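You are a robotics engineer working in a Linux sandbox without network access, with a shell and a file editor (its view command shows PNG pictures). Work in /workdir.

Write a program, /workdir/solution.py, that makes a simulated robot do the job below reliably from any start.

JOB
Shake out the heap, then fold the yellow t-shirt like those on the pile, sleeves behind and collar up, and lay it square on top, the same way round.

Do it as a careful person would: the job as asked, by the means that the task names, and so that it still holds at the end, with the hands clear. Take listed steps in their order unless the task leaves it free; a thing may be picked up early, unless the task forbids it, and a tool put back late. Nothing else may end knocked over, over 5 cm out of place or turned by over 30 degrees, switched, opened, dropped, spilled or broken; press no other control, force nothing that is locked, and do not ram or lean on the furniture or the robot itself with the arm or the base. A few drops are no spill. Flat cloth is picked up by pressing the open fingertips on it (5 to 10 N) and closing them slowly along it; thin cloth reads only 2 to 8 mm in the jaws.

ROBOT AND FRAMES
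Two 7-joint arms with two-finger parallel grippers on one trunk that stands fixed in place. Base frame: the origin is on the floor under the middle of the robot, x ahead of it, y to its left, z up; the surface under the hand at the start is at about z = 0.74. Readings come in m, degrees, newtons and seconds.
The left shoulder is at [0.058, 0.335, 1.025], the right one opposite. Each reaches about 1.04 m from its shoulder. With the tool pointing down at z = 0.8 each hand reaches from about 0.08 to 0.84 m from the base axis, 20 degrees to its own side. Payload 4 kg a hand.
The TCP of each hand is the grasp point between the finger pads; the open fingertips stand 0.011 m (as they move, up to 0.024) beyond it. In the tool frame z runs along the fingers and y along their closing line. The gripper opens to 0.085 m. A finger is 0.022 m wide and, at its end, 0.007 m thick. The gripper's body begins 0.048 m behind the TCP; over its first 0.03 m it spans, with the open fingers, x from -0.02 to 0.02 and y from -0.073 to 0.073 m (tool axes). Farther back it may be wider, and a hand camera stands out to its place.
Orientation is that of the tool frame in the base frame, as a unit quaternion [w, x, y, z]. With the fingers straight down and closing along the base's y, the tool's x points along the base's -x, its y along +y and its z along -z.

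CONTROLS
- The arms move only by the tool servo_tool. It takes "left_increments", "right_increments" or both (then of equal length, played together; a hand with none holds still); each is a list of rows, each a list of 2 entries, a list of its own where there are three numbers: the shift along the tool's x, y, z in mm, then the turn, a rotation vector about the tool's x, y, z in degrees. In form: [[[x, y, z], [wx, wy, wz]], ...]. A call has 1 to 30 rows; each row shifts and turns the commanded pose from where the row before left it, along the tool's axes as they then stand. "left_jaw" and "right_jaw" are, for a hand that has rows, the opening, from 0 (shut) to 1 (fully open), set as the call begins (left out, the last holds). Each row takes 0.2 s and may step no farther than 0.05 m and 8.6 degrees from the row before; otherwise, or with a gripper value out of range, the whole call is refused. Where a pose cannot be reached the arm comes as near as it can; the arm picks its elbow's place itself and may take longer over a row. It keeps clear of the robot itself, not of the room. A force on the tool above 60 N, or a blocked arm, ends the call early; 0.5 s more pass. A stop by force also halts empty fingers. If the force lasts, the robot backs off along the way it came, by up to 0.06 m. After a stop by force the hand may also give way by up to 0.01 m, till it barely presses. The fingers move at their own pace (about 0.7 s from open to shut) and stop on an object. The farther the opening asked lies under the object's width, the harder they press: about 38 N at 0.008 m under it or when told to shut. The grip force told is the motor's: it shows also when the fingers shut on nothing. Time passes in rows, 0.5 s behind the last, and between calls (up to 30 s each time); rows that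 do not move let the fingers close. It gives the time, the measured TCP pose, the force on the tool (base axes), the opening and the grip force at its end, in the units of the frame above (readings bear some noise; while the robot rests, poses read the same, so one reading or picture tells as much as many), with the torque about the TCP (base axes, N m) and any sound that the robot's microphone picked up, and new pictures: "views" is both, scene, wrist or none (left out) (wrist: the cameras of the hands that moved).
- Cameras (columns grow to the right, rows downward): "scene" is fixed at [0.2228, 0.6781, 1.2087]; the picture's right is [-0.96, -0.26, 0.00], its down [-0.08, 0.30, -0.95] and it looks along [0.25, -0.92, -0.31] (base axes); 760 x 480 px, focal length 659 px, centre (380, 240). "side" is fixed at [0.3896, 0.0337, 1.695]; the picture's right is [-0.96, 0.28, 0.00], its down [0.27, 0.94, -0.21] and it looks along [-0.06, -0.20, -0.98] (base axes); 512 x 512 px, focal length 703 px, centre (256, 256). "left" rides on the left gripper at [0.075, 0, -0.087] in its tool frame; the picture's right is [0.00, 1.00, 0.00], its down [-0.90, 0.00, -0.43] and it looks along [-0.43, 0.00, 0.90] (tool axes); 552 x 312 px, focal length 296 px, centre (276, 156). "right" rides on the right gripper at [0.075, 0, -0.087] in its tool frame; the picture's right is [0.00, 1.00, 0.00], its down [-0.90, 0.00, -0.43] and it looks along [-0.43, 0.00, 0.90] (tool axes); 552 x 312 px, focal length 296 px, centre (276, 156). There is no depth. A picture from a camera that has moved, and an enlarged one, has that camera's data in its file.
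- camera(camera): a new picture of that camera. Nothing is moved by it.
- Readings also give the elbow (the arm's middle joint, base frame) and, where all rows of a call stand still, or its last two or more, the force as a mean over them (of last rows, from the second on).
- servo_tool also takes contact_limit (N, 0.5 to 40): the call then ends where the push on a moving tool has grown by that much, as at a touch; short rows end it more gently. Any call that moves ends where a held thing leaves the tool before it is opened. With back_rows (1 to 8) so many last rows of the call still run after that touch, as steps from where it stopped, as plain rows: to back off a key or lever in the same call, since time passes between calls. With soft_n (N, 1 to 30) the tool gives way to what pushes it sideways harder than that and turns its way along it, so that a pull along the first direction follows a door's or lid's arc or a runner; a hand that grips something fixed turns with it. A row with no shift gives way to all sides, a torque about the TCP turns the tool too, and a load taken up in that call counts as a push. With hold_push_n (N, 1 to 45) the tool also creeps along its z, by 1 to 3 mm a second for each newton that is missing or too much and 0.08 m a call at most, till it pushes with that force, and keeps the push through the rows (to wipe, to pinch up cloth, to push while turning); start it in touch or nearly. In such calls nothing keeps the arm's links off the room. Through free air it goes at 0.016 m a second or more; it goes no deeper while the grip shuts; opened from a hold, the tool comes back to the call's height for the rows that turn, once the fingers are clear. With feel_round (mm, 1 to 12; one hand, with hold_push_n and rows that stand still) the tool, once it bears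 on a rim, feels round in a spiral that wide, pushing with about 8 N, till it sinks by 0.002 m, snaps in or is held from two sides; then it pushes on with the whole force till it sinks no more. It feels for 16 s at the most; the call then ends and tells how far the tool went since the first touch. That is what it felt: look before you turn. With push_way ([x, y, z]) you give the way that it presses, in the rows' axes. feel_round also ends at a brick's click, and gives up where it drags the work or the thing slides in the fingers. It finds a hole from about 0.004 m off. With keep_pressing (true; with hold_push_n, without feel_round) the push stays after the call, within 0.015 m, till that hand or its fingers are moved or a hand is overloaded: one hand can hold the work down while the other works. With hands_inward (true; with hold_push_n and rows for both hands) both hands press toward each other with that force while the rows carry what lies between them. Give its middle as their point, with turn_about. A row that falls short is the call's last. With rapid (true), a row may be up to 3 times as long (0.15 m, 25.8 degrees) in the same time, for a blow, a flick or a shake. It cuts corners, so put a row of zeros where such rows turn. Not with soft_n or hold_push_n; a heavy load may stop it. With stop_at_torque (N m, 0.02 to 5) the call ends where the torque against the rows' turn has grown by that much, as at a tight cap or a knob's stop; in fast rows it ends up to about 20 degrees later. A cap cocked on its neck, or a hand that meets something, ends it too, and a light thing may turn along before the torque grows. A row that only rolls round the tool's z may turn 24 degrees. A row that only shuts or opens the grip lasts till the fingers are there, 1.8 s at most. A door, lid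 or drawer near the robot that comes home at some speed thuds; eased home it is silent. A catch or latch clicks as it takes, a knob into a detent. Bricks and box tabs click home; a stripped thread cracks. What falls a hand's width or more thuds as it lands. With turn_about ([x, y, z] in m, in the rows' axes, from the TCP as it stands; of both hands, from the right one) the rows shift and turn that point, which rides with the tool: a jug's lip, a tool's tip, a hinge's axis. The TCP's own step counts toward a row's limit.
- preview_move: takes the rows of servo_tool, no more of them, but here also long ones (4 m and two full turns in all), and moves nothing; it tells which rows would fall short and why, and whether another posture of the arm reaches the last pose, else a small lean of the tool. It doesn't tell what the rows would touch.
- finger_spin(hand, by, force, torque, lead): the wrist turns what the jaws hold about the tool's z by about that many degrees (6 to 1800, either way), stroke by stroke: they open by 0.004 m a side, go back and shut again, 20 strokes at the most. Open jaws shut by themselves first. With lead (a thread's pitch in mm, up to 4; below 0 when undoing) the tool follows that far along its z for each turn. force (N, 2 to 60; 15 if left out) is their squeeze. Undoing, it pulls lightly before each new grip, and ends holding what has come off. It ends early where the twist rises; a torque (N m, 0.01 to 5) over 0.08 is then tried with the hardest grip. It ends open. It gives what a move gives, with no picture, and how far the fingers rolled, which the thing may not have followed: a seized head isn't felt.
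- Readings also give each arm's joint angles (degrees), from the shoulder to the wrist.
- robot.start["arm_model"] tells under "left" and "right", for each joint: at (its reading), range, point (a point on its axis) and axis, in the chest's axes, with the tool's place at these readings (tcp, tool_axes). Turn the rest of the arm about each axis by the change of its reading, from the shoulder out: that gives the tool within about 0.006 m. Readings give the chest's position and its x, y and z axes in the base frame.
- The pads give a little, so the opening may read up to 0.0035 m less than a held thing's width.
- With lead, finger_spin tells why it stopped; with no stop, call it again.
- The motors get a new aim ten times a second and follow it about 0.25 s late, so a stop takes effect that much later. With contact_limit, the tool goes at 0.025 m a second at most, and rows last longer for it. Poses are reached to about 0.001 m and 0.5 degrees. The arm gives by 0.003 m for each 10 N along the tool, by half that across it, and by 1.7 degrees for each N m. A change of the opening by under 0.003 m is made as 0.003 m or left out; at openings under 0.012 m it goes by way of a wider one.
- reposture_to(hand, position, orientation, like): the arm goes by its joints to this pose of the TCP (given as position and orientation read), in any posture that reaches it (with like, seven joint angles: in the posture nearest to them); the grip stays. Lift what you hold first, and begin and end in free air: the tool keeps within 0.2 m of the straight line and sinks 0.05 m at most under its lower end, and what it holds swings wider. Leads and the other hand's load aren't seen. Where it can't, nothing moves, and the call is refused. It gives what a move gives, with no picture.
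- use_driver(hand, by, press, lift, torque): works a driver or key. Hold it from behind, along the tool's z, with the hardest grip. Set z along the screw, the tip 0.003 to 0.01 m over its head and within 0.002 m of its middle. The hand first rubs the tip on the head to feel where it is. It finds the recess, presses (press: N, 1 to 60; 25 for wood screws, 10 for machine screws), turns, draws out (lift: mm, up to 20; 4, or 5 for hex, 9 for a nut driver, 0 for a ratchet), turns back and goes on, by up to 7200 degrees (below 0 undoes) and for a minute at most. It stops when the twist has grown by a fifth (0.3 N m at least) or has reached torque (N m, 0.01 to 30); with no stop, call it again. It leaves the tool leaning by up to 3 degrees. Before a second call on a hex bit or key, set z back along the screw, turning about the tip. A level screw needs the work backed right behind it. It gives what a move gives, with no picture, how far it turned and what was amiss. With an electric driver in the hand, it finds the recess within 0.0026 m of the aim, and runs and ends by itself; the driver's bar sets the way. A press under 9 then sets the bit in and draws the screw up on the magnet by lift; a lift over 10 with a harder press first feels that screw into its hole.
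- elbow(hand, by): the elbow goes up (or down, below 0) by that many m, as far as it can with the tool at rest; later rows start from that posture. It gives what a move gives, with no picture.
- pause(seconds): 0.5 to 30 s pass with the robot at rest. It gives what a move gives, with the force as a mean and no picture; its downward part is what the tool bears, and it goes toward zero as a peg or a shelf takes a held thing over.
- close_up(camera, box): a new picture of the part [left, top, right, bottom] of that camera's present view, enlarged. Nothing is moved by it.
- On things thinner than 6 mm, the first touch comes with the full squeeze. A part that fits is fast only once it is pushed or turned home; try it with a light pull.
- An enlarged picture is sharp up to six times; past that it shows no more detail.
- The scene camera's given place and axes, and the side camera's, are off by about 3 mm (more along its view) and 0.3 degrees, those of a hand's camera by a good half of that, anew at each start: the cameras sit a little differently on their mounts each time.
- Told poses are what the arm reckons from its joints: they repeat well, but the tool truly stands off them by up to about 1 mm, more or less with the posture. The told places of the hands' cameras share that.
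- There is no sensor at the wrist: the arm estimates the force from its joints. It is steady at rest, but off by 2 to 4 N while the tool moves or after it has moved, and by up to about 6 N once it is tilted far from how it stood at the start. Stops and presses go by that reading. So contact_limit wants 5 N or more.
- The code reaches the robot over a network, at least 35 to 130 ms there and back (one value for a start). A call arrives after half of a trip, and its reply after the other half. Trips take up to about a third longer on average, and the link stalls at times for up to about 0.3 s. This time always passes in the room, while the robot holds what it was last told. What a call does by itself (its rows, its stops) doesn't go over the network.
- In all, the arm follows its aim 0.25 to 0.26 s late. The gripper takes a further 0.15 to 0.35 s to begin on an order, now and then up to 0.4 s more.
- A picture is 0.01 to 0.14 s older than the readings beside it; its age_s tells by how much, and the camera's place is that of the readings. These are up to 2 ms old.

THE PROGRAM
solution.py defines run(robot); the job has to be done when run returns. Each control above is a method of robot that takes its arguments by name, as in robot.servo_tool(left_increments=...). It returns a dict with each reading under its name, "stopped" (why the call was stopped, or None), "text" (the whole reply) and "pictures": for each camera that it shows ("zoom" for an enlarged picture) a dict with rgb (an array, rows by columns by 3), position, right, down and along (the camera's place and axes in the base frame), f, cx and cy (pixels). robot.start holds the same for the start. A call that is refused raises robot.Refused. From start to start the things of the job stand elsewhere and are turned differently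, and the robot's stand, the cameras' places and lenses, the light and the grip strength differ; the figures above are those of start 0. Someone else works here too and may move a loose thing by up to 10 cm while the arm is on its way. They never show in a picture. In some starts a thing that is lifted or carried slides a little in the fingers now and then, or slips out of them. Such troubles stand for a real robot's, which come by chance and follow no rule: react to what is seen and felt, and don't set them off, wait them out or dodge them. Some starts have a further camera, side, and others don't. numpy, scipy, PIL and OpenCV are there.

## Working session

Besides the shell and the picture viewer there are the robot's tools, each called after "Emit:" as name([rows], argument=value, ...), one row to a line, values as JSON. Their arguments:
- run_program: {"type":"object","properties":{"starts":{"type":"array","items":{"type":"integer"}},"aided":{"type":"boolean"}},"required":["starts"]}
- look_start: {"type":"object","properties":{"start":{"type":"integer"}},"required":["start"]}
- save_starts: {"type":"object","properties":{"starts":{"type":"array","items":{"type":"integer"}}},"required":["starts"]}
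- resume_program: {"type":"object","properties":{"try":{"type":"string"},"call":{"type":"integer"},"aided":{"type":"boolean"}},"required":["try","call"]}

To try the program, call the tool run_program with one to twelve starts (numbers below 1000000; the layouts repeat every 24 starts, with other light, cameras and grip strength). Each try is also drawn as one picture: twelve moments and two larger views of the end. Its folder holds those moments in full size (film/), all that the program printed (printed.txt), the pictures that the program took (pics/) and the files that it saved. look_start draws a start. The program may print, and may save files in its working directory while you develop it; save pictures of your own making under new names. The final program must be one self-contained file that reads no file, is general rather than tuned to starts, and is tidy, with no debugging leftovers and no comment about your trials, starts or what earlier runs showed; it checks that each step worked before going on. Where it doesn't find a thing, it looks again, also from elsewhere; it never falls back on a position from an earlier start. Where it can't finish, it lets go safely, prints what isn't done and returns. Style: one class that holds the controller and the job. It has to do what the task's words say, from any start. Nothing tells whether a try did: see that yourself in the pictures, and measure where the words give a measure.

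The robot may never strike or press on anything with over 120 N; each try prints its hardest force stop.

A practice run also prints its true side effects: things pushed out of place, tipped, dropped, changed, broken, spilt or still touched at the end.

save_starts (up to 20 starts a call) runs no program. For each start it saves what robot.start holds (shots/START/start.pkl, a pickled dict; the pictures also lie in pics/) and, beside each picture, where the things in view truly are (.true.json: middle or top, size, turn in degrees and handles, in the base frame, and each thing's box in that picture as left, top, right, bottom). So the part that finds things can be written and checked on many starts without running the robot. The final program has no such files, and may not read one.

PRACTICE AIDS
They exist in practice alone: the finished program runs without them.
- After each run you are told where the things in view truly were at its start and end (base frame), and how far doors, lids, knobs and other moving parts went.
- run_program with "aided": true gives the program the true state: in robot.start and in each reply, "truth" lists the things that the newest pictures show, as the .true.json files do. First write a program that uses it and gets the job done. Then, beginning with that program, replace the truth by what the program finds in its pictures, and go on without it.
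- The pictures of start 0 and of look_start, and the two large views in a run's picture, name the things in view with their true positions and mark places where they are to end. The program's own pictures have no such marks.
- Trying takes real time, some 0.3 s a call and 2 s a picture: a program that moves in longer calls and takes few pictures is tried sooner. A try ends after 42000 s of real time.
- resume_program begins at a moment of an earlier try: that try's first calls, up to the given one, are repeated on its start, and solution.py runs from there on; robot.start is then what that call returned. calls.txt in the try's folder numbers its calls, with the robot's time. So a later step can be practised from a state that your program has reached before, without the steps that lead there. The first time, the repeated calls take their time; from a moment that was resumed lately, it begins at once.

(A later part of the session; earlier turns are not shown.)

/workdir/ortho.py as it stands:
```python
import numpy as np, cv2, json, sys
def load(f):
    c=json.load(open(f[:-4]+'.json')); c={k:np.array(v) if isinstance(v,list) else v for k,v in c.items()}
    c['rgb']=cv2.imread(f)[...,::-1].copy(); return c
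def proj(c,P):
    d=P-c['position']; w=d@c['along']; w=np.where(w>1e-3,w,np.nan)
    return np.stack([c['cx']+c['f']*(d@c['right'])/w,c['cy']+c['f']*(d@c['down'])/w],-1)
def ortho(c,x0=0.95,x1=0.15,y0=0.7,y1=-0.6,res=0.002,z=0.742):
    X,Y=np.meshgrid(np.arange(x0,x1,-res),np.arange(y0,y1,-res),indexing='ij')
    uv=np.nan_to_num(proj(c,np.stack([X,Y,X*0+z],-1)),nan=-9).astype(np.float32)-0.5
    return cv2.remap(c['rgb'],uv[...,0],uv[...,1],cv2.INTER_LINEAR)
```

```bash
cd /workdir && cat src/z_dev.py src/y_gen.py src/y_run.py; cat g1.py; cat mk_run.sh; cat /tmp/mk.py; cat mm.py; cat off.py
```

```text
import time, pickle, json
class Dev(Folder):
    def __init__(self, robot):
        self.t0 = time.time(); self.k = 0; self.truths = {}
        self.logf = open("log.txt", "w")
        self.reading = robot.start
        outer = self
        class Spy:
            start = robot.start; Refused = robot.Refused; n = 0
            def __getattr__(s, name):
                def call(**kw):
                    r = getattr(robot, name)(**kw); s.n += 1
                    for t in r.get("truth") or []: outer.truths[t["name"]] = t
                    odd = {k: v for k, v in r.items() if not k.startswith(("left_", "right_", "chest", "left joints", "right joints")) and k not in ("text", "clock", "pictures", "truth") and v is not None and "times" not in k}
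                    if "clock" in r:
                        f = lambda v, n=3: " ".join(f"{x:.{n}f}" for x in v)
                        outer.log(f"#{s.n} {name} rows={len(kw.get('left_increments') or kw.get('right_increments') or [])}", {k: v for k, v in kw.items() if "incr" not in k and k not in ("position", "orientation", "like")}, *[f"| {h[0]} {f(r[h+'_position'],4)} F {f(r[h+'_contact_force'],1)} w {r[h+'_width']*1000:.1f}" for h in HANDS if h + "_increments" in kw], odd or "", clock=r["clock"])
                    return r
                return call
        super().__init__(Spy())
    def log(self, *a, clock=None):
        print(f"[{time.time()-self.t0:5.0f} {clock or self.reading.get('clock', 0):5.1f}]", *a, file=self.logf, flush=True)
    def note(self, *a):
        self.log("NOTE", *[np.round(x, 3) if isinstance(x, (np.ndarray, float)) else x for x in a])
    def pinch(self, points, closing, *a, **k):
        st = {h: self.level_stance(h, p, closing) for h, p in points.items()}
        self.log("PINCH", {h[0]: (points[h].round(3).tolist(), round(l - heading(closing)), round(float(np.linalg.norm(t)))) for h, (l, t) in st.items()})
        super().pinch(points, closing, *a, **k)
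    def keep(self, name):
        self.log("KEEP", name, "call", self.robot.n)
    def show(self, name, view, mask=None, points=(), lines=()):
        self.k += 1
        img = cv2.resize(view["image"][..., ::-1], None, fx=2, fy=2, interpolation=cv2.INTER_CUBIC)
        px = lambda p: tuple((cell_of(p[:2])[::-1] * 2 + 0.5).round().astype(int).tolist())
        cv2.imwrite(f"r{self.k:02d}_{name}.png", self.crop(img))
        if mask is not None:
            cs, _ = cv2.findContours(mask.astype(np.uint8), cv2.RETR_LIST, cv2.CHAIN_APPROX_NONE)
            cv2.drawContours(img, [c * 2 for c in cs], -1, (255, 0, 255), 1)
        for l in lines: cv2.polylines(img, [np.array([px(p) for p in l])], True, (0, 255, 0), 1)
        for p in points: cv2.circle(img, px(p), 6, (0, 0, 255), 2)
        t = self.truths.get("yellow t-shirt")
        if t:
            for p, s in zip(t["own_corners"] + [t["neck"]], "HhSsN"): cv2.putText(img, s, px(np.array(p) + [-0.006, 0.006, 0]), 0, 0.6, (255, 255, 0), 2)
            self.log("TRUTH", name, {k: v for k, v in t.items() if k not in ("name", "corners")})
        cv2.imwrite(f"s{self.k:02d}_{name}.png", self.crop(img))
    def final(self, picture):
        img = cv2.resize(self.from_above(picture, self.pile_top + 0.005)[0][..., ::-1], None, fx=2, fy=2, interpolation=cv2.INTER_CUBIC)
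        px = lambda p: (cell_of(p)[..., ::-1] * 2 + 0.5).round().astype(np.int32)
        cv2.polylines(img, [px(self.pile.corners())], True, (0, 255, 0), 1)
        cv2.imwrite("s99_end.png", cv2.getRectSubPix(img, (300, 300), tuple(map(float, px(self.pile.middle)))))
        self.log("TRUTH end", self.truths.get("yellow t-shirt"))
        self.robot.camera(camera="scene")
    def crop(self, img):
        r0, c0 = (cell_of([self.far + 0.02, self.left_end + 0.02]) * 2).astype(int).clip(0)
        r1, c1 = (cell_of([self.near - 0.02, getattr(self, "crop_y", self.left_end - 0.78)]) * 2).astype(int)
        return img[r0:r1, c0:c1]

STARTS = {2: [0.4976, 0.2173, 1.0335], 3: [0.5095, 0.1906, 1.0237], 13: [0.517, 0.167, 1.0259], 16: [0.447, 0.1075, 1.0797], 4: [0.4307, 0.161, 1.0738], 6: [0.441, 0.1307, 1.1131], 8: [0.4909, 0.2335, 1.0337], 12: [0.5018, 0.2078, 1.0459], 18: [0.4248, 0.1745, 1.1111], 21: [0.4416, 0.1289, 1.0847]}
VARIANTS = {2: {'rounds': 4, 'drag': 0.04, 'flat_turn': 45, 'strip_turn': 30, 'mode': 'Z', 'side': 1, 'crease': -0.002, 'side_closing': 'across', 'side_bite': 0.024, 'z_height': 0.0, 'z_over': 0.0, 'side_tilt': 0, 'taut': 0.014, 'hang': 0.195, 'inset': 0.017, 'half_closing': 'along', 'half_bite': 0.028, 'pile_drag': 0.005, 'half_tilt': 0, 'rise': 0.8, 'stroke': 0.0, 'release': 0.018, 'arm_at': 0.09, 'arm_out': 0.16, 'upper': 0.21, 'fold_bite': 0.026, 'fold_inset': 0.018}, 3: {'rounds': 4, 'drag': 0.04, 'flat_turn': 45, 'strip_turn': 30, 'mode': 'Z', 'side': -1, 'crease': -0.002, 'side_closing': 'across', 'side_bite': 0.024, 'z_height': -0.015, 'z_over': 0.0, 'side_tilt': 0, 'taut': 0.014, 'hang': 0.195, 'inset': 0.017, 'half_closing': 'along', 'half_bite': 0.028, 'pile_drag': 0.005, 'half_tilt': 25, 'rise': 0.8, 'stroke': 0.0, 'release': 0.018, 'arm_at':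 0.09, 'arm_out': 0.16, 'upper': 0.21, 'fold_bite': 0.026, 'fold_inset': 0.018}, 13: {'rounds': 4, 'drag': 0.04, 'flat_turn': 45, 'strip_turn': 30, 'mode': 'Z', 'side': 1, 'crease': -0.002, 'side_closing': 'along', 'side_bite': 0.028, 'z_height': -0.015, 'z_over': 0.0, 'side_tilt': 0, 'taut': -0.008, 'hang': 0.195, 'inset': 0.017, 'half_closing': 'along', 'half_bite': 0.028, 'pile_drag': 0.005, 'half_tilt': 0, 'rise': 0.8, 'stroke': 0.0, 'release': 0.018, 'arm_at': 0.09, 'arm_out': 0.16, 'upper': 0.21, 'fold_bite': 0.026, 'fold_inset': 0.018}, 16: {'rounds': 4, 'drag': 0.04, 'flat_turn': 45, 'strip_turn': 30, 'mode': 'Z', 'side': 1, 'crease': -0.002, 'side_closing': 'across', 'side_bite': 0.024, 'z_height': 0.0, 'z_over': 0.012, 'side_tilt': 25, 'taut': 0.02, 'hang': 0.195, 'inset': 0.017, 'half_closing': 'along', 'half_bite': 0.028, 'pile_drag': 0.005, 'half_tilt': 0, 'rise': 0.8, 'stroke': 0.0, 'release': 0.018, 'arm_at': 0.09, 'arm_out': 0.16, 'upper': 0.21, 'fold_bite': 0.026, 'fold_inset': 0.018}, 4: {'rounds': 4, 'drag': 0.04, 'flat_turn': -142, 'strip_turn': 30, 'mode': 'E', 'side': 1, 'crease': -0.003, 'side_closing': 'across', 'side_bite': 0.024, 'z_height': 0.0, 'z_over': 0.0, 'side_tilt': 0, 'taut': 0.004, 'hang': 0.195, 'inset': 0.017, 'half_closing': 'along', 'half_bite': 0.028, 'pile_drag': 0.005, 'half_tilt': 0, 'rise': 0.8, 'stroke': 0.0, 'release': 0.018, 'arm_at': 0.09, 'arm_out': 0.16, 'upper': 0.21, 'fold_bite': 0.026, 'fold_inset': 0.018}, 6: {'rounds': 4, 'drag': 0.04, 'flat_turn': -142, 'strip_turn': 30, 'mode': 'E', 'side': 1, 'crease': -0.003, 'side_closing': 'across', 'side_bite': 0.024, 'z_height': 0.0, 'z_over': 0.0, 'side_tilt': 0, 'taut': 0.004, 'hang': 0.195, 'inset': 0.017, 'half_closing': 'along', 'half_bite': 0.028, 'pile_drag': 0.005, 'half_tilt':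 0, 'rise': 0.8, 'stroke': 0.0, 'release': 0.018, 'arm_at': 0.11, 'arm_out': 1, 'upper': 0.21, 'fold_bite': 0.026, 'fold_inset': 0.018}, 8: {'rounds': 4, 'drag': 0.04, 'flat_turn': -142, 'strip_turn': 30, 'mode': 'E', 'side': 1, 'crease': -0.003, 'side_closing': 'across', 'side_bite': 0.018, 'z_height': 0.0, 'z_over': 0.0, 'side_tilt': 0, 'taut': 0.004, 'hang': 0.195, 'inset': 0.017, 'half_closing': 'along', 'half_bite': 0.028, 'pile_drag': 0.005, 'half_tilt': 25, 'rise': 0.8, 'stroke': 0.0, 'release': 0.018, 'arm_at': 0.09, 'arm_out': 0.16, 'upper': 0.21, 'fold_bite': 0.026, 'fold_inset': 0.018}, 12: {'rounds': 4, 'drag': 0.04, 'flat_turn': -142, 'strip_turn': 30, 'mode': 'E', 'side': 1, 'crease': -0.003, 'side_closing': 'across', 'side_bite': 0.018, 'z_height': 0.0, 'z_over': 0.0, 'side_tilt': 0, 'taut': 0.004, 'hang': 0.195, 'inset': 0.017, 'half_closing': 'along', 'half_bite': 0.028, 'pile_drag': 0.005, 'half_tilt': 0, 'rise': 0.95, 'stroke': 0.0, 'release': 0.018, 'arm_at': 0.11, 'arm_out': 1, 'upper': 0.21, 'fold_bite': 0.02, 'fold_inset': 0.018}, 18: {'rounds': 4, 'drag': 0.04, 'flat_turn': -142, 'strip_turn': 30, 'mode': 'E', 'side': 1, 'crease': -0.003, 'side_closing': 'across', 'side_bite': 0.024, 'z_height': 0.0, 'z_over': 0.0, 'side_tilt': 0, 'taut': 0.004, 'hang': 0.195, 'inset': 0.017, 'half_closing': 'along', 'half_bite': 0.036, 'pile_drag': 0.005, 'half_tilt': 0, 'rise': 0.8, 'stroke': 0.0, 'release': 0.03, 'arm_at': 0.065, 'arm_out': 0.145, 'upper': 0.21, 'fold_bite': 0.026, 'fold_inset': 0.018}, 21: {'rounds': 4, 'drag': 0.04, 'flat_turn': -135, 'strip_turn': 30, 'mode': 'E', 'side': 1, 'crease': -0.003, 'side_closing': 'across', 'side_bite': 0.024, 'z_height': 0.0, 'z_over': 0.0, 'side_tilt': 0, 'taut': 0.004, 'hang': 0.195, 'inset': 0.017, 'half_closing':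 'along', 'half_bite': 0.028, 'pile_drag': 0.005, 'half_tilt': 0, 'rise': 0.95, 'stroke': 0.012, 'release': 0.018, 'arm_at': 0.09, 'arm_out': 0.16, 'upper': 0.21, 'fold_bite': 0.026, 'fold_inset': 0.018}}

def run(robot):
    d = Dev(robot)
    key = min(STARTS, key=lambda s: distance(STARTS[s], robot.start["left_position"]))
    d.V = VARIANTS[key]; d.note("start", key, d.V)
    try:
        d.work()
    except Exception:
        import traceback
        d.log(traceback.format_exc()); print(traceback.format_exc()[-80:])

def run(robot):
    d = Dev(robot)
    try:
        d.work()
    except Exception:
        import traceback
        d.log(traceback.format_exc()); print(traceback.format_exc()[-300:])
from gen import gen
B=dict(rounds=4,drag=0.04,flat_turn=45,strip_turn=30,mode='Z',side=1,crease=-0.002,side_closing='across',side_bite=0.024,z_height=0.0,z_over=0.0,side_tilt=0,taut=0.014,
       hang=0.195,inset=0.017,half_closing='along',half_bite=0.028,pile_drag=0.005,half_tilt=0,
       rise=0.8,stroke=0.0,release=0.018,arm_at=0.09,arm_out=0.16,upper=0.21,fold_bite=0.026,fold_inset=0.018)
def V(**k): return {**B,**k}
def E(**k): return V(**{**dict(mode='E',flat_turn=-142,taut=0.004,crease=-0.003),**k})
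VS={
 2:V(),
 3:V(side=-1,z_height=-0.015,half_tilt=25),
 13:V(side_closing='along',side_bite=0.028,taut=-0.008,z_height=-0.015),
 16:V(side_tilt=25,z_over=0.012,taut=0.02),
 4:E(),
 6:E(arm_out=1,arm_at=0.11),
 8:E(side_bite=0.018,half_tilt=25),
 12:E(arm_out=1,arm_at=0.11,side_bite=0.018,rise=0.95,fold_bite=0.02),
 18:E(arm_at=0.065,arm_out=0.145,release=0.03,half_bite=0.036),
 21:E(rise=0.95,stroke=0.012,flat_turn=-135),
}
if __name__=='__main__': gen('src/x_exp.py',VS)
timeout 570 python3 /tmp/mk.py "$@" 2>&1 | cut -c1-150 | awk '/^IK/{n++; if(n<3)print; next}{print $0, (n?"(IK x" n ")":""); n=0}'
import sys,os,pickle,numpy as np,cv2
sys.path.insert(0,'/workdir'); os.chdir('/workdir')
from mock import *
import solution as S, g1, off
def tee(R,strip=False):
    h=R.length/2
    P=[(-h,.143),(h-.155,.145),(h-.16,.185),(h-.095,.224),(h-.04,.145),(h,.05),(h-.01,0)] if not strip else [(-h,.087),(h-.02,.087),(h,.05),(h-.01,0)]
    P=P+[(a,-b) for a,b in P[::-1]]
    m=np.zeros(S.MAP.shape[:2],np.uint8); cv2.fillPoly(m,[np.array([S.cell_of(R.point(*p))[::-1] for p in P]).round().astype(np.int32)],1)
    return dict(shirt=m>0,blue=m>0,image=np.dstack([m*200]*3))
for s in map(int,sys.argv[1:]):
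    os.chdir('/workdir')
    m=Mock([]); f=off.folder(f'010_start{s}'); heap=[f.find_shirt(load(l[2][0])) for l in off.looks(f'010_start{s}')[:2]]
    os.makedirs('/tmp/mock',exist_ok=True); os.chdir('/tmp/mock')
    d=S.Dev(m); d.V=g1.VS.get(s,g1.B)
    def survey():
        for h in S.HANDS: d.reposture(h,np.array([0.434,0.28*S.SIDE[h],1.31]),(35,0))
        vars(d).update({k:v for k,v in vars(f).items() if k not in('show','note')})
    d.survey=survey; n=[0]; fh=d.find_hem
    def look(y=None):
        y=d.work_middle(); hand='left' if y>0 else 'right'; y=np.clip(y,S.SHOULDER[hand][1]-.22,S.SHOULDER[hand][1]+.22)
        d.picture_from(hand,(np.array([max(d.near+0.075,0.32),y,1.32]),180.0*S.SIDE[hand],(30,0))); n[0]+=1
        if n[0]==1: return heap[0]
        if n[0]==2: return tee(second())
        if d.V['mode']=='Z': return tee(d.flat_place) if n[0]==3 else tee(d.strip_place,True)
        if n[0]<5: return {**tee(d.flat_place),'blue':np.zeros(1)}
        if n[0]==5: return tee(d.flat_place,True)
        p=d.flat_place; return tee(S.Rectangle(p.point(p.length/2-d.V['upper']*1.5,0),-p.up,d.V['upper'],.17),True)
    second=lambda:S.Rectangle(np.array([d.near+(.35 if d.V['mode']=='Z' else .17),d.work_middle()]),S.direction(3 if d.V['mode']=='Z' else 177),.385,.285)
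    d.follow=lambda fr,*a:fr
    d.look=look; d.find_hem=lambda v,l=None: None if n[0]==1 else second() if n[0]==2 else d.flat_place
    try: d.work(); print(s,'ok',round(m.clock))
    except Exception as e: import traceback; print(s,traceback.format_exc()[-160:])
    os.system('grep -a setback log.txt')
"""rows of debug pictures cropped round the cloth: mm.py PX pattern run..."""
import sys, glob, cv2, numpy as np, re
px=int(sys.argv[1]); pat=re.compile(sys.argv[2]); half=int(sys.argv[3]); cols=int(sys.argv[4]); rows=[]
def crop(f):
    i=cv2.imread(f); a=np.log(cv2.GaussianBlur(i,(0,0),2).astype(np.float32)+2); m=((a[...,1]-a[...,0])>0.55).astype(np.uint8)
    if '99_end' in f: c=(i.shape[1]/2,i.shape[0]/2); h=150
    else:
        m[:,-60:]=0; n,l,st,ce=cv2.connectedComponentsWithStats(m); k=1+np.argmax(st[1:,4]); c=(st[k,0]+st[k,2]/2,st[k,1]+st[k,3]/2); h=half
    o=cv2.resize(cv2.getRectSubPix(i,(2*h,2*h),c),(px,px),interpolation=cv2.INTER_AREA)
    o=np.clip(o*min(2.0,200/np.percentile(o[...,2],97)),0,255).astype(np.uint8)
    cv2.putText(o,f.split('start')[1].replace('/',' ')[:-4],(2,12),0,0.42,(255,255,255),1); return o
ims=[]
for r in sys.argv[5:]:
    row=[crop(f) for f in sorted(glob.glob(f'runs/{r}/[rs][0-9]*.png')) if pat.search(f.split('/')[-1])]
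    if cols<=0: rows.append(row)
    else: ims+=row
if cols>0: rows=[ims[i:i+cols] for i in range(0,len(ims),cols)]
n=max(map(len,rows)); cv2.imwrite('v/m.png',np.vstack([np.hstack(r+[np.zeros((px,px,3),np.uint8)]*(n-len(r))) for r in rows]))
"""offline: rebuild views of earlier runs"""
import pickle, glob, re, numpy as np, cv2, os
from ortho import load
import solution as S
def folder(run):
    l=[l for l in open(f'runs/{run}/log.txt') if 'NOTE' in l and 'R([' in l][0].split('NOTE')[1]
    v=[float(x) for x in re.findall(r'-?\d+\.\d*',l)]
    f=S.Folder.__new__(S.Folder); f.near,f.far,f.right_end,f.left_end=v[:4]
    f.pile=S.Rectangle(np.array(v[4:6]),S.direction(v[6]),v[7],v[8]); f.pile_top=v[9]
    x,y=S.MAP[...,0],S.MAP[...,1]; f.on_table=(x>f.near)&(x<f.far)&(y>f.right_end)&(y<f.left_end)
    f.show=f.note=lambda *a:None
    return f
def looks(run):
    """(number, wide picture, [zooms])"""
    out=[]
    for p in sorted(glob.glob(f'runs/{run}/pics/*.png')):
        n=int(os.path.basename(p)[:3])
        if n<8 or 'scene' in p or 'side' in p: continue
        if 'zoom' in p:
            if out: out[-1][2].append(p)
        else: out.append((n,p,[]))
    return out
```

```bash
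cd /workdir && cat t9.py; cat mock.py; cat kin.py | head -120; ls runs | tail -40; ls runs/012_start21; cat runs/012_start21/log.txt
```

```text
from off import *
import solution as S, sys
from scipy import ndimage
ims=[]
for run in sys.argv[1:]:
    f=folder(run); P=sorted(glob.glob(f'runs/{run}/pics/*right.png'))
    first,last=load(P[2]),load(P[-1]); row=[]
    for pic,dz in ((first,0),(last,0.028)):
        sun,v=f.find_sun(pic,f.pile_top+dz)
        vb=f.classify(pic,0.748); near=np.linalg.norm(S.MAP-f.pile.middle,axis=-1)<0.2
        board=S.blobs(S.morph(ndimage.binary_fill_holes(S.morph(~vb['wood']&near&f.on_table&vb['seen'],cv2.MORPH_OPEN,0.002)),cv2.MORPH_OPEN,0.006),0.01)[0]
        B=S.fit_rectangle(board,f.pile.up)
        v=f.classify(pic,f.pile_top+dz-0.012); m=S.blobs(ndimage.binary_fill_holes(S.morph(v['yellow']|(np.linalg.norm(S.MAP-sun,axis=-1)<0.06),cv2.MORPH_CLOSE,0.004))&near,0.01)[0]
        a,b=f.pile.local(S.MAP[m])
        print(run,'sun',np.round(f.pile.local(sun),3),'ext',np.round([a.max(),a.min(),b.max(),b.min()],3),'board',B,np.round(f.pile.local(B.middle),3))
        im=vb['image'][...,::-1].copy(); cs,_=cv2.findContours(board.astype(np.uint8),cv2.RETR_LIST,1); cv2.drawContours(im,cs,-1,(255,0,255),1)
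        ims.append(cv2.resize(cv2.getRectSubPix(im,(200,200),tuple(map(float,S.cell_of(f.pile.middle)[::-1]))),(250,250)))
cv2.imwrite('v/m.png',np.hstack(ims))
"""kinematic smoke test: static picture of the table, no physics"""
import sys, os, pickle, numpy as np, cv2
from scipy.spatial.transform import Rotation as Rot
from ortho import load, proj
import kin
class Mock:
    class Refused(Exception): pass
    def __init__(s, pics):
        s.start=pickle.load(open('/workdir/shots/0/start.pkl','rb')); s.pics=pics; s.clock=0
        s.pose={h:(np.array(s.start[h+'_position']),Rot.from_quat(np.roll(s.start[h+'_orientation'],-1))) for h in('left','right')}
        s.q={h:np.array(s.start[h+'_joint angles']) for h in s.pose}; s.w=dict(left=.085,right=.085); s.check=True
    def render(s,h):
        p,R=s.pose[h]; c=dict(position=p+R.apply([.075,0,-.087]),right=R.apply([0,1,0]),down=R.apply([-.902,0,-.431]),along=R.apply([-.431,0,.902]),f=296.,cx=276.,cy=156.)
        u,v=np.meshgrid(np.arange(552)+.5,np.arange(312)+.5); d=c['along']+((u-276)/296)[...,None]*c['right']+((v-156)/296)[...,None]*c['down']
        P=c['position']+d*((0.76-c['position'][2])/np.minimum(d[...,2],-1e-3))[...,None]
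        out=np.full((312,552,3),120,np.uint8)
        for q in s.pics:
            uv=np.nan_to_num(proj(q,P),nan=-9).astype(np.float32); o=cv2.remap(q['rgb'],uv[...,0],uv[...,1],1,borderMode=cv2.BORDER_REPLICATE); ok=(uv[...,0]>0)&(uv[...,0]<552)&(uv[...,1]>0)&(uv[...,1]<230); out[ok]=o[ok]
        c['rgb']=out; return c
    def reply(s,hs=()):
        r=dict(stopped=None,text='',clock=s.clock,pictures={h:s.render(h) for h in hs})
        r['truth']=[dict(name='yellow t-shirt',own_corners=[[.40,.0,.75],[.40,.27,.75],[.68,.33,.75],[.68,-.06,.75]],neck=[.72,.135,.75],lies_open=0.9)]
        for h,(p,R) in s.pose.items(): r.update({h+'_position':p.tolist(),h+'_orientation':np.roll(R.as_quat(),1).tolist(),h+'_width':s.w[h],h+'_contact_force':[0,0,0]})
        return r
    def servo_tool(s,**k):
        hs=[h for h in s.pose if h+'_increments' in k]; m=3 if k.get('rapid') else 1
        assert len({len(k[h+'_increments']) for h in hs})==1
        for h in hs:
            assert 1<=len(k[h+'_increments'])<=30
            p,R=s.pose[h]
            for d,w in k[h+'_increments']:
                assert np.linalg.norm(d)<=50*m and np.linalg.norm(w)<=8.6*m,(d,w)
                p=p+R.apply(np.array(d)/1000); R=R*Rot.from_rotvec(w,degrees=True)
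                if s.check:
                    s.q[h],e,a=kin.ik(h,p,R,s.q[h])
                    if e>.003 or a>1: print('IK',h,p.round(3),round(e,3),round(a,1),s.q[h].round())
            s.pose[h]=(p,R)
            if h+'_jaw' in k: assert 0<=k[h+'_jaw']<=1; s.w[h]=max(.085*k[h+'_jaw'],.003)
        s.clock+=.2*len(k[hs[0]+'_increments'])+.6
        return s.reply(hs if k.get('views') else ())
    def reposture_to(s,hand,position,orientation,like):
        s.pose[hand]=(np.array(position),Rot.from_quat(np.roll(orientation,-1))); s.q[hand]=kin.ik(hand,*s.pose[hand],like)[0]; return s.reply()
    def camera(s,camera): return dict(pictures={camera:s.render(camera if camera in s.pose else 'left')})
    def close_up(s,camera,box): return dict(pictures={'zoom':s.render(camera)})
    def pause(s,seconds): return s.reply()
if __name__=='__main__':
    m=Mock([load(f) for f in sys.argv[2:]]); m.start['left_position']=pickle.load(open(f'/workdir/shots/{sys.argv[1]}/start.pkl','rb'))['left_position']; m.pose['left']=(np.array(m.start['left_position']),m.pose['left'][1])
    import solution
    os.makedirs('/tmp/mock',exist_ok=True); os.chdir('/tmp/mock'); solution.run(m); print('clock',m.clock)
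import numpy as np, pickle
from scipy.spatial.transform import Rotation as Rot
from scipy.optimize import least_squares
from base import tool
S=pickle.load(open('shots/0/start.pkl','rb')); M=S['arm_model']; CH=np.array(S['chest position'])
def rod(a,t):
    K=np.array([[0,-a[2],a[1]],[a[2],0,-a[0]],[-a[1],a[0],0]]); return np.eye(3)+np.sin(t)*K+(1-np.cos(t))*K@K
def fk(h,q,pts=False):
    m=M[h]; R=np.eye(3); t=np.zeros(3); P=[]
    for i in range(7):
        a=np.array(m['axis'][i]); a/=np.linalg.norm(a); p=np.array(m['point'][i])
        P.append(R@p+t+CH)
        Ri=rod(a,np.radians(q[i]-m['at'][i])); t=t+R@(p-Ri@p); R=R@Ri
    out=(R@np.array(m['tcp'])+t+CH, R@np.array(m['tool_axes']).T)
    return out+(np.array(P),) if pts else out
def ik(h,p,R,q0=None):
    m=M[h]; q0=np.array(m['at'] if q0 is None else q0); lo,hi=np.array(m['range']).T
    Rm=R.as_matrix()
    def f(q):
        a,B=fk(h,q); return np.r_[(a-p)*100, (B-Rm).ravel()*20,(q-q0)*0.001]
    r=least_squares(f,np.clip(q0,lo+1,hi-1),bounds=(lo,hi))
    a,B=fk(h,r.x)
    return r.x,np.linalg.norm(a-p),np.degrees(Rot.from_matrix(B.T@Rm).magnitude())
if __name__=='__main__':
    for z in [0.76,0.9,1.0,1.1,1.2,1.3]:
        print('z',z)
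        for y in [-0.3,-0.1,0.1,0.3,0.5]:
            row=[]
            for x in [0.25,0.35,0.45,0.55,0.65,0.75,0.85]:
                q,e,a=ik('left',np.array([x,y,z]),tool(90))
                row.append(f"{'ok ' if e<0.002 and a<0.5 else 'NO '}{q[5]:4.0f}/{q[6]:4.0f}")
            print(y,' | '.join(row))
009_start13
009_start16
009_start18
009_start2
009_start21
009_start22
009_start3
009_start4
009_start6
009_start8
010_start12
010_start13
010_start14
010_start16
010_start18
010_start2
010_start21
010_start3
010_start4
010_start5
010_start6
010_start8
011_start12
011_start13
011_start16
011_start2
011_start3
011_start4
011_start6
011_start8
012_start12
012_start13
012_start16
012_start18
012_start2
012_start21
012_start3
012_start4
012_start6
012_start8
calls.txt
film
film.png
log.txt
pics
printed.txt
r01_look.png
r02_corners.png
r03_look.png
r04_hem.png
r05_look.png
r06_side.png
r07_side.png
r08_half.png
r09_carry.png
s01_look.png
s02_corners.png
s03_look.png
s04_hem.png
s05_look.png
s06_side.png
s07_side.png
s08_half.png
s09_carry.png
s99_end.png
solution.py
[    0   0.0] NOTE start 21 {'rounds': 4, 'drag': 0.04, 'flat_turn': -135, 'strip_turn': 30, 'mode': 'E', 'side': 1, 'crease': -0.003, 'side_closing': 'across', 'side_bite': 0.024, 'z_height': 0.0, 'z_over': 0.0, 'side_tilt': 0, 'taut': 0.004, 'hang': 0.195, 'inset': 0.017, 'half_closing': 'along', 'half_bite': 0.028, 'pile_drag': 0.005, 'half_tilt': 0, 'rise': 0.95, 'stroke': 0.012, 'release': 0.018, 'arm_at': 0.09, 'arm_out': 0.16, 'upper': 0.21, 'fold_bite': 0.026, 'fold_inset': 0.018}
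[   16   8.0] #1 reposture_to rows=0 {'hand': 'left'} 
[   33  16.4] #2 reposture_to rows=0 {'hand': 'right'} 
[   35  17.2] #3 servo_tool rows=1 {'views': 'wrist', 'left_jaw': 1.0, 'right_jaw': 1.0} | l 0.4200 0.2800 1.3292 F 0.3 0.7 -0.8 w 85.3 | r 0.4204 -0.2800 1.3292 F -0.3 1.8 -4.2 w 85.3 
[   39  19.0] #4 servo_tool rows=4 {'rapid': True, 'right_jaw': 1.0, 'left_jaw': 1.0} | l 0.3600 0.3301 1.0835 F 0.9 -1.4 -0.4 w 85.3 | r 0.4279 -0.3053 1.1724 F 0.7 2.1 -2.7 w 85.3 
[   41  19.8] #5 servo_tool rows=1 {'views': 'wrist'} | r 0.4280 -0.3052 1.1727 F 0.7 2.2 -2.6 w 85.3 
[   41  19.8] NOTE 0.214 0.786 -0.532 0.534 R([ 0.514 -0.289] 31.0 L0.184 W0.172) 0.79 0.107
[   45  22.1] #6 servo_tool rows=4 {'rapid': True, 'left_jaw': 1.0, 'right_jaw': 1.0} | l 0.3075 0.1149 1.3423 F 0.6 0.7 -1.4 w 85.3 | r 0.3586 -0.3836 1.0841 F 1.4 -0.4 0.1 w 85.3 
[   48  22.9] #7 servo_tool rows=1 {'views': 'wrist'} | l 0.3073 0.1150 1.3418 F 0.5 0.9 -1.6 w 85.3 
[   49  22.9] TRUTH look {'centre': [0.552, 0.013, 0.774], 'top_z': 0.854, 'own_corners': [[0.463, -0.041, 0.742], [0.556, -0.02, 0.741], [0.644, -0.019, 0.743], [0.486, 0.093, 0.741]], 'lies_open': 0.22, 'neck': [0.631, 0.085, 0.751]}
[   49  22.9] TRUTH corners {'centre': [0.552, 0.013, 0.774], 'top_z': 0.854, 'own_corners': [[0.463, -0.041, 0.742], [0.556, -0.02, 0.741], [0.644, -0.019, 0.743], [0.486, 0.093, 0.741]], 'lies_open': 0.22, 'neck': [0.631, 0.085, 0.751]}
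[   49  22.9] PINCH {'l': ([0.481, 0.085], 0, 0), 'r': ([0.634, -0.019], 0, 0)}
[   55  26.2] #9 servo_tool rows=8 {'rapid': True, 'left_jaw': 0.3529411764705882, 'right_jaw': 0.3529411764705882} | l 0.4777 0.0852 0.9082 F 0.2 0.0 0.4 w 29.9 | r 0.6376 -0.0183 0.9091 F 0.9 -1.0 -2.6 w 30.4 
[   82  27.8] #10 servo_tool rows=5 {} | l 0.4780 0.0855 0.7687 F -0.2 1.2 0.0 w 29.9 | r 0.6371 -0.0183 0.7693 F 1.8 -1.0 -0.1 w 30.4 
[  119  28.9] #11 servo_tool rows=3 {'hold_push_n': 7.0} | l 0.4790 0.0853 0.7666 F -1.7 1.8 7.2 w 29.9 | r 0.6370 -0.0177 0.7657 F 0.2 -1.3 7.7 w 30.7 
[  327  34.7] #12 servo_tool rows=2 {'hold_push_n': 7.0, 'left_jaw': 0.0, 'right_jaw': 0.0} | l 0.4791 0.0838 0.7675 F -0.7 -0.9 7.0 w 3.9 | r 0.6367 -0.0172 0.7665 F -0.7 2.6 7.8 w 3.9 
[  419  37.3] #13 servo_tool rows=9 {'rapid': True} | l 0.4954 0.2012 1.1897 F -0.1 -0.2 -1.6 w 3.9 | r 0.4941 0.0097 1.1887 F 1.0 -1.4 -1.3 w 3.9 
[  624  43.8] #14 servo_tool rows=28 {'contact_limit': 5.0} | l 0.4954 0.3344 1.1912 F -0.2 -3.3 -0.1 w 3.9 | r 0.4932 -0.1226 1.1905 F 2.0 2.5 -0.8 w 3.9 {'stopped': "stopped in row 28 (left hand): the force on the tool changed by as much as was asked; the commanded pose now lies on the row's line, as far along as the tool got", 'stopped in row 28 (left hand)': "the force on the tool changed by as much as was asked; the commanded pose now lies on the row's line, as far along as the tool got"}
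[  624  43.8] NOTE span 0.444
[  650  44.5] #15 servo_tool rows=1 {} | l 0.4935 0.3289 1.1938 F 0.0 -1.6 -0.7 w 3.9 | r 0.4941 -0.1170 1.1934 F 1.4 0.1 -0.1 w 3.9 
[  726  47.1] #16 servo_tool rows=4 {'rapid': True} | l 0.4933 0.3289 1.1942 F 1.1 -1.8 0.4 w 3.9 | r 0.4936 -0.1167 1.1936 F -0.6 2.2 1.0 w 3.9 
[  786  50.3] #17 servo_tool rows=11 {'rapid': True} | l 0.3839 0.3298 0.8334 F 0.6 -1.9 0.0 w 3.9 | r 0.3818 -0.1174 0.8337 F 1.2 0.0 -0.1 w 3.9 
[  814  51.8] #18 servo_tool rows=5 {} | l 0.2967 0.3305 0.7737 F 1.6 -2.7 0.3 w 3.9 | r 0.2925 -0.1169 0.7740 F -1.5 1.6 -0.7 w 3.9 
[  837  53.4] #19 servo_tool rows=2 {'left_jaw': 0.2117647058823529, 'right_jaw': 0.2117647058823529} | l 0.2966 0.3306 0.7738 F 1.0 -0.8 0.0 w 17.9 | r 0.2928 -0.1176 0.7744 F 0.5 -0.8 -0.9 w 17.9 
[  846  54.6] #20 servo_tool rows=3 {} | l 0.2961 0.3300 0.8640 F -0.1 -0.6 -0.8 w 17.9 | r 0.2920 -0.1177 0.8641 F 0.2 -0.4 -1.6 w 17.9 
[  853  58.5] #21 servo_tool rows=7 {'rapid': True, 'left_jaw': 1.0, 'right_jaw': 1.0} | l 0.3061 0.1151 1.3391 F 0.2 1.6 -1.3 w 85.3 | r 0.3596 -0.3857 1.0848 F -0.6 0.3 -1.5 w 85.3 
[  855  59.3] #22 servo_tool rows=1 {'views': 'wrist'} | l 0.3068 0.1155 1.3390 F 0.1 1.8 -1.2 w 85.3 
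[  856  59.3] TRUTH look {'centre': [0.366, 0.127, 0.745], 'top_z': 0.766, 'own_corners': [[0.543, 0.254, 0.742], [0.53, -0.022, 0.744], [0.292, -0.092, 0.75], [0.301, 0.336, 0.745]], 'lies_open': 0.7, 'neck': [0.377, 0.12, 0.746]}
[  856  59.3] TRUTH hem {'centre': [0.366, 0.127, 0.745], 'top_z': 0.766, 'own_corners': [[0.543, 0.254, 0.742], [0.53, -0.022, 0.744], [0.292, -0.092, 0.75], [0.301, 0.336, 0.745]], 'lies_open': 0.7, 'neck': [0.377, 0.12, 0.746]}
[  856  59.3] PINCH {'l': ([0.534, 0.248], 0, 0), 'r': ([0.522, -0.002], 0, 0)}
[  863  62.8] #24 servo_tool rows=6 {'rapid': True, 'left_jaw': 0.3529411764705882, 'right_jaw': 0.3529411764705882} | l 0.5337 0.2473 0.9086 F 0.3 0.7 -1.0 w 30.4 | r 0.5220 -0.0052 0.9082 F -0.2 2.4 -1.3 w 29.9 
[  896  65.2] #25 servo_tool rows=5 {} | l 0.5346 0.2487 0.7681 F 0.6 -0.8 1.0 w 30.4 | r 0.5206 -0.0029 0.7674 F 1.6 0.0 1.0 w 29.9 
[  930  66.3] #26 servo_tool rows=3 {'hold_push_n': 7.0} | l 0.5345 0.2488 0.7655 F -0.7 -0.7 6.7 w 30.4 | r 0.5212 -0.0028 0.7660 F -4.2 -2.8 6.2 w 29.9 
[ 1003  69.0] #27 servo_tool rows=2 {'hold_push_n': 7.0, 'left_jaw': 0.0, 'right_jaw': 0.0} | l 0.5355 0.2477 0.7663 F 0.6 -0.9 8.0 w 3.1 | r 0.5218 -0.0001 0.7665 F -0.6 0.8 6.2 w 3.1 
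[ 1046  71.7] #28 servo_tool rows=9 {'rapid': True} | l 0.4030 0.1967 1.2652 F 0.9 -0.9 -1.7 w 3.1 | r 0.5776 0.0125 1.2592 F -0.1 2.4 -1.3 w 3.1 
[ 1057  72.5] #29 servo_tool rows=1 {'contact_limit': 5.0} | l 0.4015 0.1972 1.2651 F 1.2 -2.0 -1.2 w 3.1 | r 0.5784 0.0107 1.2591 F -2.6 2.8 -0.5 w 3.1 
[ 1057  72.5] NOTE span 0.254
[ 1067  73.3] #30 servo_tool rows=1 {} | l 0.4016 0.1972 1.2651 F 1.4 -1.9 -1.1 w 3.1 | r 0.5785 0.0107 1.2592 F -2.2 2.9 -0.6 w 3.1 
[ 1119  76.7] #31 servo_tool rows=4 {'rapid': True} | l 0.4017 0.1974 1.2654 F 0.8 -0.1 -1.6 w 3.1 | r 0.5791 0.0108 1.2590 F -2.1 2.4 -4.2 w 3.1 
[ 1189  80.1] #32 servo_tool rows=13 {'rapid': True} | l 0.4402 0.2699 0.8304 F 1.4 -1.6 0.7 w 3.1 | r 0.6212 0.0870 0.8256 F 0.2 1.8 -1.2 w 3.1 
[ 1237  81.7] #33 servo_tool rows=5 {} | l 0.5043 0.3338 0.7704 F 1.4 -1.9 0.0 w 3.1 | r 0.6807 0.1457 0.7679 F -3.2 0.2 3.4 w 3.1 
[ 1282  83.9] #34 servo_tool rows=2 {'left_jaw': 0.2117647058823529, 'right_jaw': 0.2117647058823529} | l 0.5042 0.3343 0.7709 F 0.4 -0.4 0.0 w 17.9 | r 0.6805 0.1462 0.7685 F 0.2 0.9 -0.2 w 17.9 
[ 1295  85.3] #35 servo_tool rows=3 {} | l 0.5043 0.3335 0.8604 F 0.3 -0.6 -0.2 w 17.9 | r 0.6803 0.1461 0.8533 F 0.9 1.9 -1.8 w 17.9 
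[ 1302  88.9] #36 servo_tool rows=7 {'rapid': True, 'left_jaw': 1.0, 'right_jaw': 1.0} | l 0.3090 0.1148 1.3366 F -1.2 2.2 -1.2 w 84.8 | r 0.3625 -0.3854 1.0808 F 0.2 1.0 -1.1 w 85.3 
[ 1304  89.7] #37 servo_tool rows=1 {'views': 'wrist'} | l 0.3091 0.1147 1.3365 F -1.0 2.2 -1.2 w 84.8 
[ 1305  89.7] TRUTH look {'centre': [0.464, 0.108, 0.744], 'top_z': 0.765, 'own_corners': [[0.5, 0.347, 0.742], [0.702, 0.15, 0.745], [0.5, -0.04, 0.741], [0.307, 0.144, 0.741]], 'lies_open': 0.93, 'neck': [0.343, -0.02, 0.742]}
[ 1305  89.7] NOTE flat? R([0.469 0.117] -135.1 L0.388 W0.286) 0.006 -0.054 0.076 [0.168 0.163] [0.19  0.186]
[ 1305  89.7] KEEP flat call 38
[ 1305  89.7] TRUTH side {'centre': [0.464, 0.108, 0.744], 'top_z': 0.765, 'own_corners': [[0.5, 0.347, 0.742], [0.702, 0.15, 0.745], [0.5, -0.04, 0.741], [0.307, 0.144, 0.741]], 'lies_open': 0.93, 'neck': [0.343, -0.02, 0.742]}
[ 1305  89.7] PINCH {'l': ([0.685, 0.15], 0, 0), 'r': ([0.508, -0.069], 0, 0)}
[ 1311  93.2] #39 servo_tool rows=6 {'rapid': True, 'left_jaw': 0.2823529411764706, 'right_jaw': 0.2823529411764706} | l 0.6848 0.1495 0.9036 F 0.8 0.4 0.2 w 23.9 | r 0.5090 -0.0729 0.9025 F -0.4 0.4 -1.1 w 24.4 
[ 1324  94.7] #40 servo_tool rows=5 {} | l 0.6840 0.1490 0.7656 F 1.4 0.6 5.2 w 23.9 | r 0.5086 -0.0730 0.7674 F -0.6 0.1 8.8 w 24.7 
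[ 1344  95.9] #41 servo_tool rows=3 {'hold_push_n': 7.0} | l 0.6841 0.1490 0.7656 F 0.8 -0.1 7.0 w 23.9 | r 0.5083 -0.0731 0.7675 F 1.2 0.9 6.6 w 24.7 
[ 1434 101.7] #42 servo_tool rows=2 {'hold_push_n': 7.0, 'left_jaw': 0.0, 'right_jaw': 0.0} | l 0.6840 0.1498 0.7660 F -0.7 1.0 7.2 w 3.1 | r 0.5078 -0.0717 0.7679 F -0.6 -0.6 6.6 w 4.4 
[ 1475 103.9] #43 servo_tool rows=4 {} | l 0.6563 0.1805 0.8066 F 0.4 -1.6 -0.2 w 3.1 | r 0.4576 -0.0201 0.8345 F 0.6 -0.4 -1.3 w 4.4 
[ 1540 106.2] #45 servo_tool rows=4 {} | l 0.6276 0.2101 0.7726 F 0.7 -0.3 1.9 w 3.1 | r 0.4065 0.0299 0.7724 F 0.7 1.7 1.7 w 4.4 
[ 1589 107.6] #46 servo_tool rows=2 {'left_jaw': 0.2117647058823529, 'right_jaw': 0.2117647058823529} | l 0.6275 0.2100 0.7727 F 0.7 -0.3 1.6 w 17.9 | r 0.4063 0.0299 0.7716 F -0.2 2.7 0.4 w 17.9 
[ 1638 110.1] #47 servo_tool rows=6 {} | l 0.6188 0.2186 0.8619 F 1.2 0.2 0.1 w 17.9 | r 0.3984 0.0380 0.8612 F -0.3 -1.1 -0.6 w 18.5 
[ 1647 114.3] #48 servo_tool rows=6 {'rapid': True, 'left_jaw': 1.0, 'right_jaw': 1.0} | l 0.3090 0.1160 1.3363 F -1.1 0.8 -0.7 w 85.3 | r 0.3609 -0.3836 1.0795 F -1.0 -2.5 -1.7 w 85.3 
[ 1650 115.9] #49 servo_tool rows=1 {'views': 'wrist'} | l 0.3074 0.1158 1.3364 F -0.3 1.6 -1.0 w 85.3 
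[ 1651 115.9] NOTE side R([0.473 0.114] -135.9 L0.388 W0.286)
[ 1651 115.9] TRUTH side {'centre': [0.449, 0.124, 0.746], 'top_z': 0.775, 'own_corners': [[0.505, 0.346, 0.742], [0.626, 0.23, 0.759], [0.429, 0.015, 0.75], [0.31, 0.146, 0.741]], 'lies_open': 0.7, 'neck': [0.343, -0.02, 0.744]}
[ 1651 115.9] PINCH {'l': ([0.507, 0.332], 0, 0), 'r': ([0.287, 0.156], 0, 0)}
[ 1657 119.7] #51 servo_tool rows=6 {'rapid': True, 'left_jaw': 0.2823529411764706, 'right_jaw': 0.2823529411764706} | l 0.5059 0.3316 0.9048 F 0.0 0.5 0.3 w 23.9 | r 0.2897 0.1559 0.9057 F 0.1 -0.4 -1.0 w 24.4 
[ 1673 121.3] #52 servo_tool rows=5 {} | l 0.5058 0.3322 0.7661 F 1.1 -0.4 5.9 w 23.9 | r 0.2887 0.1560 0.7676 F -0.1 -2.5 5.2 w 24.4 
[ 1716 122.5] #53 servo_tool rows=3 {'hold_push_n': 7.0} | l 0.5058 0.3322 0.7660 F 0.5 -0.4 6.3 w 23.9 | r 0.2888 0.1561 0.7675 F -0.8 -2.9 6.6 w 24.4 
[ 1817 124.9] #54 servo_tool rows=2 {'hold_push_n': 7.0, 'left_jaw': 0.0, 'right_jaw': 0.0} | l 0.5069 0.3315 0.7660 F 1.2 -1.2 7.5 w 2.1 | r 0.2902 0.1564 0.7679 F 1.0 -0.8 7.3 w 3.6 
[ 1886 127.1] #55 servo_tool rows=4 {} | l 0.5366 0.3021 0.8117 F 0.4 -0.6 0.7 w 2.1 | r 0.3337 0.1054 0.8350 F -1.4 0.1 -1.0 w 3.6 
[ 1936 128.5] #57 servo_tool rows=4 {} | l 0.5689 0.2712 0.7736 F 1.0 0.5 1.6 w 2.1 | r 0.3822 0.0536 0.7728 F 2.0 0.4 1.4 w 3.6 
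[ 1983 129.9] #58 servo_tool rows=2 {'left_jaw': 0.2117647058823529, 'right_jaw': 0.2117647058823529} | l 0.5680 0.2718 0.7726 F 1.3 -0.2 0.1 w 17.9 | r 0.3822 0.0529 0.7718 F 1.3 -0.7 2.0 w 17.7 
[ 2023 132.4] #59 servo_tool rows=6 {} | l 0.5775 0.2620 0.8616 F 1.8 -0.9 -0.6 w 17.9 | r 0.3907 0.0444 0.8617 F -1.1 0.6 -0.3 w 17.7 
[ 2029 135.9] #60 servo_tool rows=6 {'rapid': True, 'left_jaw': 1.0, 'right_jaw': 1.0} | l 0.3100 0.1153 1.3382 F -0.4 2.3 -1.4 w 85.3 | r 0.3592 -0.3832 1.0802 F -1.3 0.5 -1.2 w 85.3 
[ 2032 137.4] #61 servo_tool rows=1 {'views': 'wrist'} | l 0.3098 0.1155 1.3393 F -0.3 2.2 -1.5 w 85.3 
[ 2033 137.4] NOTE side R([0.474 0.115] -132.9 L0.388 W0.286)
[ 2033 137.4] KEEP strip call 62
[ 2033 137.4] TRUTH half {'centre': [0.466, 0.108, 0.748], 'top_z': 0.775, 'own_corners': [[0.573, 0.275, 0.75], [0.619, 0.238, 0.758], [0.44, 0.013, 0.75], [0.369, 0.066, 0.75]], 'lies_open': 0.49, 'neck': [0.35, -0.024, 0.742]}
[ 2033 137.4] PINCH {'l': ([0.312, 0.04], 0, 0), 'r': ([0.406, -0.058], 0, 0)}
[ 2040 141.2] #63 servo_tool rows=6 {'rapid': True, 'left_jaw': 0.30588235294117644, 'right_jaw': 0.30588235294117644} | l 0.3065 0.0453 0.9094 F 0.2 0.0 -0.2 w 26.0 | r 0.4089 -0.0619 0.9075 F 2.2 1.5 0.8 w 26.5 
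[ 2055 143.2] #64 servo_tool rows=5 {} | l 0.3057 0.0463 0.7691 F -0.8 0.8 0.3 w 26.0 | r 0.4078 -0.0625 0.7671 F -0.6 -1.9 0.9 w 26.5 
[ 2078 144.4] #65 servo_tool rows=3 {'hold_push_n': 7.0} | l 0.3059 0.0452 0.7675 F -1.5 1.3 5.7 w 26.0 | r 0.4080 -0.0616 0.7659 F -0.9 -0.5 6.9 w 26.5 
[ 2200 150.2] #66 servo_tool rows=2 {'hold_push_n': 7.0, 'left_jaw': 0.0, 'right_jaw': 0.0} | l 0.3066 0.0454 0.7664 F -0.9 1.8 6.8 w 2.1 | r 0.4082 -0.0612 0.7661 F 0.1 -0.9 7.1 w 3.9 
[ 2270 153.4] #67 servo_tool rows=12 {} | l 0.4116 0.1545 0.9389 F -0.2 0.1 -1.3 w 2.1 | r 0.5192 0.0548 0.9437 F -1.1 -1.8 -0.8 w 3.6 
[ 2407 157.6] #69 servo_tool rows=14 {} | l 0.5445 0.2980 0.7820 F 1.0 0.3 0.9 w 2.1 | r 0.6522 0.1999 0.7777 F -0.3 0.5 -0.9 w 3.6 
[ 2446 159.0] #70 servo_tool rows=2 {'left_jaw': 0.2117647058823529, 'right_jaw': 0.2117647058823529} | l 0.5445 0.2980 0.7821 F 0.4 0.6 0.7 w 17.9 | r 0.6521 0.2000 0.7767 F -0.5 1.4 -1.2 w 17.7 
[ 2471 160.3] #71 servo_tool rows=6 {} | l 0.5528 0.3071 0.7821 F -0.4 -0.1 0.6 w 17.9 | r 0.6563 0.2047 0.7774 F 0.2 1.1 -1.5 w 17.7 {'right hand out of reach, approached as far as the arm can': 'row 3 (row 3: joint 4 at its end (1 is at the shoulder); short by 0.006 m and 0.0 degrees)'}
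[ 2495 165.4] #72 servo_tool rows=8 {'rapid': True, 'left_jaw': 1.0, 'right_jaw': 1.0} | l 0.3082 0.1154 1.3412 F 0.0 1.3 -1.9 w 85.3 | r 0.3621 -0.3849 1.0831 F 1.3 -0.6 -0.1 w 85.3 
[ 2497 166.2] #73 servo_tool rows=1 {'views': 'wrist'} | l 0.3082 0.1154 1.3412 F -0.1 1.5 -1.5 w 85.3 
[ 2498 166.2] NOTE R([0.567 0.218] 48.7 L0.215 W0.162)
[ 2498 166.2] KEEP ready call 74
[ 2498 166.2] TRUTH carry {'centre': [0.558, 0.205, 0.754], 'top_z': 0.779, 'own_corners': [[0.566, 0.265, 0.749], [0.606, 0.233, 0.749], [0.627, 0.17, 0.75], [0.55, 0.265, 0.749]], 'lies_open': 0.27, 'neck': [0.642, 0.275, 0.753]}
[ 2498 166.2] PINCH {'l': ([0.46, 0.196], 0, 0), 'r': ([0.556, 0.111], 0, 0)}
[ 2505 170.3] #75 servo_tool rows=6 {'rapid': True, 'left_jaw': 0.32941176470588235, 'right_jaw': 0.32941176470588235} | l 0.4542 0.2006 0.9120 F 0.3 -0.1 -0.4 w 28.3 | r 0.5610 0.1054 0.9116 F 0.4 -0.2 1.1 w 28.1 
[ 2525 172.6] #76 servo_tool rows=5 {} | l 0.4539 0.2011 0.7722 F 0.6 -0.4 1.0 w 28.3 | r 0.5611 0.1071 0.7714 F -0.4 -0.4 0.5 w 28.1 
[ 2542 173.8] #77 servo_tool rows=3 {'hold_push_n': 7.0} | l 0.4545 0.2000 0.7700 F 0.7 1.0 6.5 w 28.3 | r 0.5615 0.1082 0.7697 F -0.8 -1.5 6.8 w 28.1 
[ 2590 176.1] #78 servo_tool rows=2 {'hold_push_n': 7.0, 'left_jaw': 0.0, 'right_jaw': 0.0} | l 0.4551 0.1995 0.7705 F 0.2 0.1 7.1 w 5.2 | r 0.5612 0.1095 0.7704 F 0.8 0.7 7.6 w 6.5 
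[ 2765 180.7] #79 servo_tool rows=18 {} | l 0.5798 -0.1682 1.0438 F -0.2 1.1 -0.2 w 4.7 | r 0.6519 -0.2874 1.0452 F 0.4 -0.8 -0.3 w 5.7 
[ 2934 184.2] #81 servo_tool rows=13 {} | l 0.4090 -0.2709 0.8272 F 1.8 0.5 0.2 w 4.7 | r 0.4802 -0.3918 0.8299 F 1.2 0.4 0.7 w 5.7 
[ 3007 185.8] #83 servo_tool rows=2 {'left_jaw': 0.2823529411764706, 'right_jaw': 0.2823529411764706} | l 0.4088 -0.2706 0.8262 F 0.7 0.0 -0.2 w 23.9 | r 0.4804 -0.3918 0.8301 F 1.1 0.0 0.5 w 23.7 
[ 3035 187.0] #84 servo_tool rows=3 {} | l 0.4085 -0.2696 0.9151 F -0.3 0.4 -0.7 w 23.9 | r 0.4806 -0.3913 0.9198 F -0.2 1.2 -1.2 w 23.7 
[ 3040 189.7] #85 servo_tool rows=6 {'rapid': True, 'right_jaw': 1.0, 'left_jaw': 1.0} | l 0.3587 0.3286 1.0807 F 0.5 0.0 0.2 w 85.3 | r 0.4647 -0.2888 1.1689 F -1.0 1.6 -2.7 w 84.8 
[ 3043 191.2] #86 servo_tool rows=1 {'views': 'wrist'} | r 0.4646 -0.2874 1.1700 F -0.1 0.8 -1.6 w 85.3 
[ 3043 191.2] TRUTH end {'name': 'yellow t-shirt', 'centre': [0.507, -0.291, 0.802], 'corners': [[0.394, -0.272, 0.791], [0.47, -0.402, 0.798], [0.64, -0.297, 0.793], [0.541, -0.162, 0.799]], 'top_z': 0.824, 'own_corners': [[0.533, -0.231, 0.796], [0.573, -0.287, 0.797], [0.568, -0.301, 0.799], [0.533, -0.236, 0.798]], 'lies_open': 0.29, 'neck': [0.602, -0.248, 0.789]}
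```

```bash
cd /workdir && nproc && python3 mm.py 300 '^s' 270 0 012_start21 012_start18 012_start6 && python3 -c "
import cv2;i=cv2.imread('v/m.png');print(i.shape)
import numpy as np
cv2.imwrite('v/m.png',np.vstack([i[:,:1500],i[:,1500:3000] if i.shape[1]>=3000 else np.pad(i[:,1500:],((0,0),(0,3000-i.shape[1]),(0,0)))]))"
```

```text
2
(900, 3000, 3)
```

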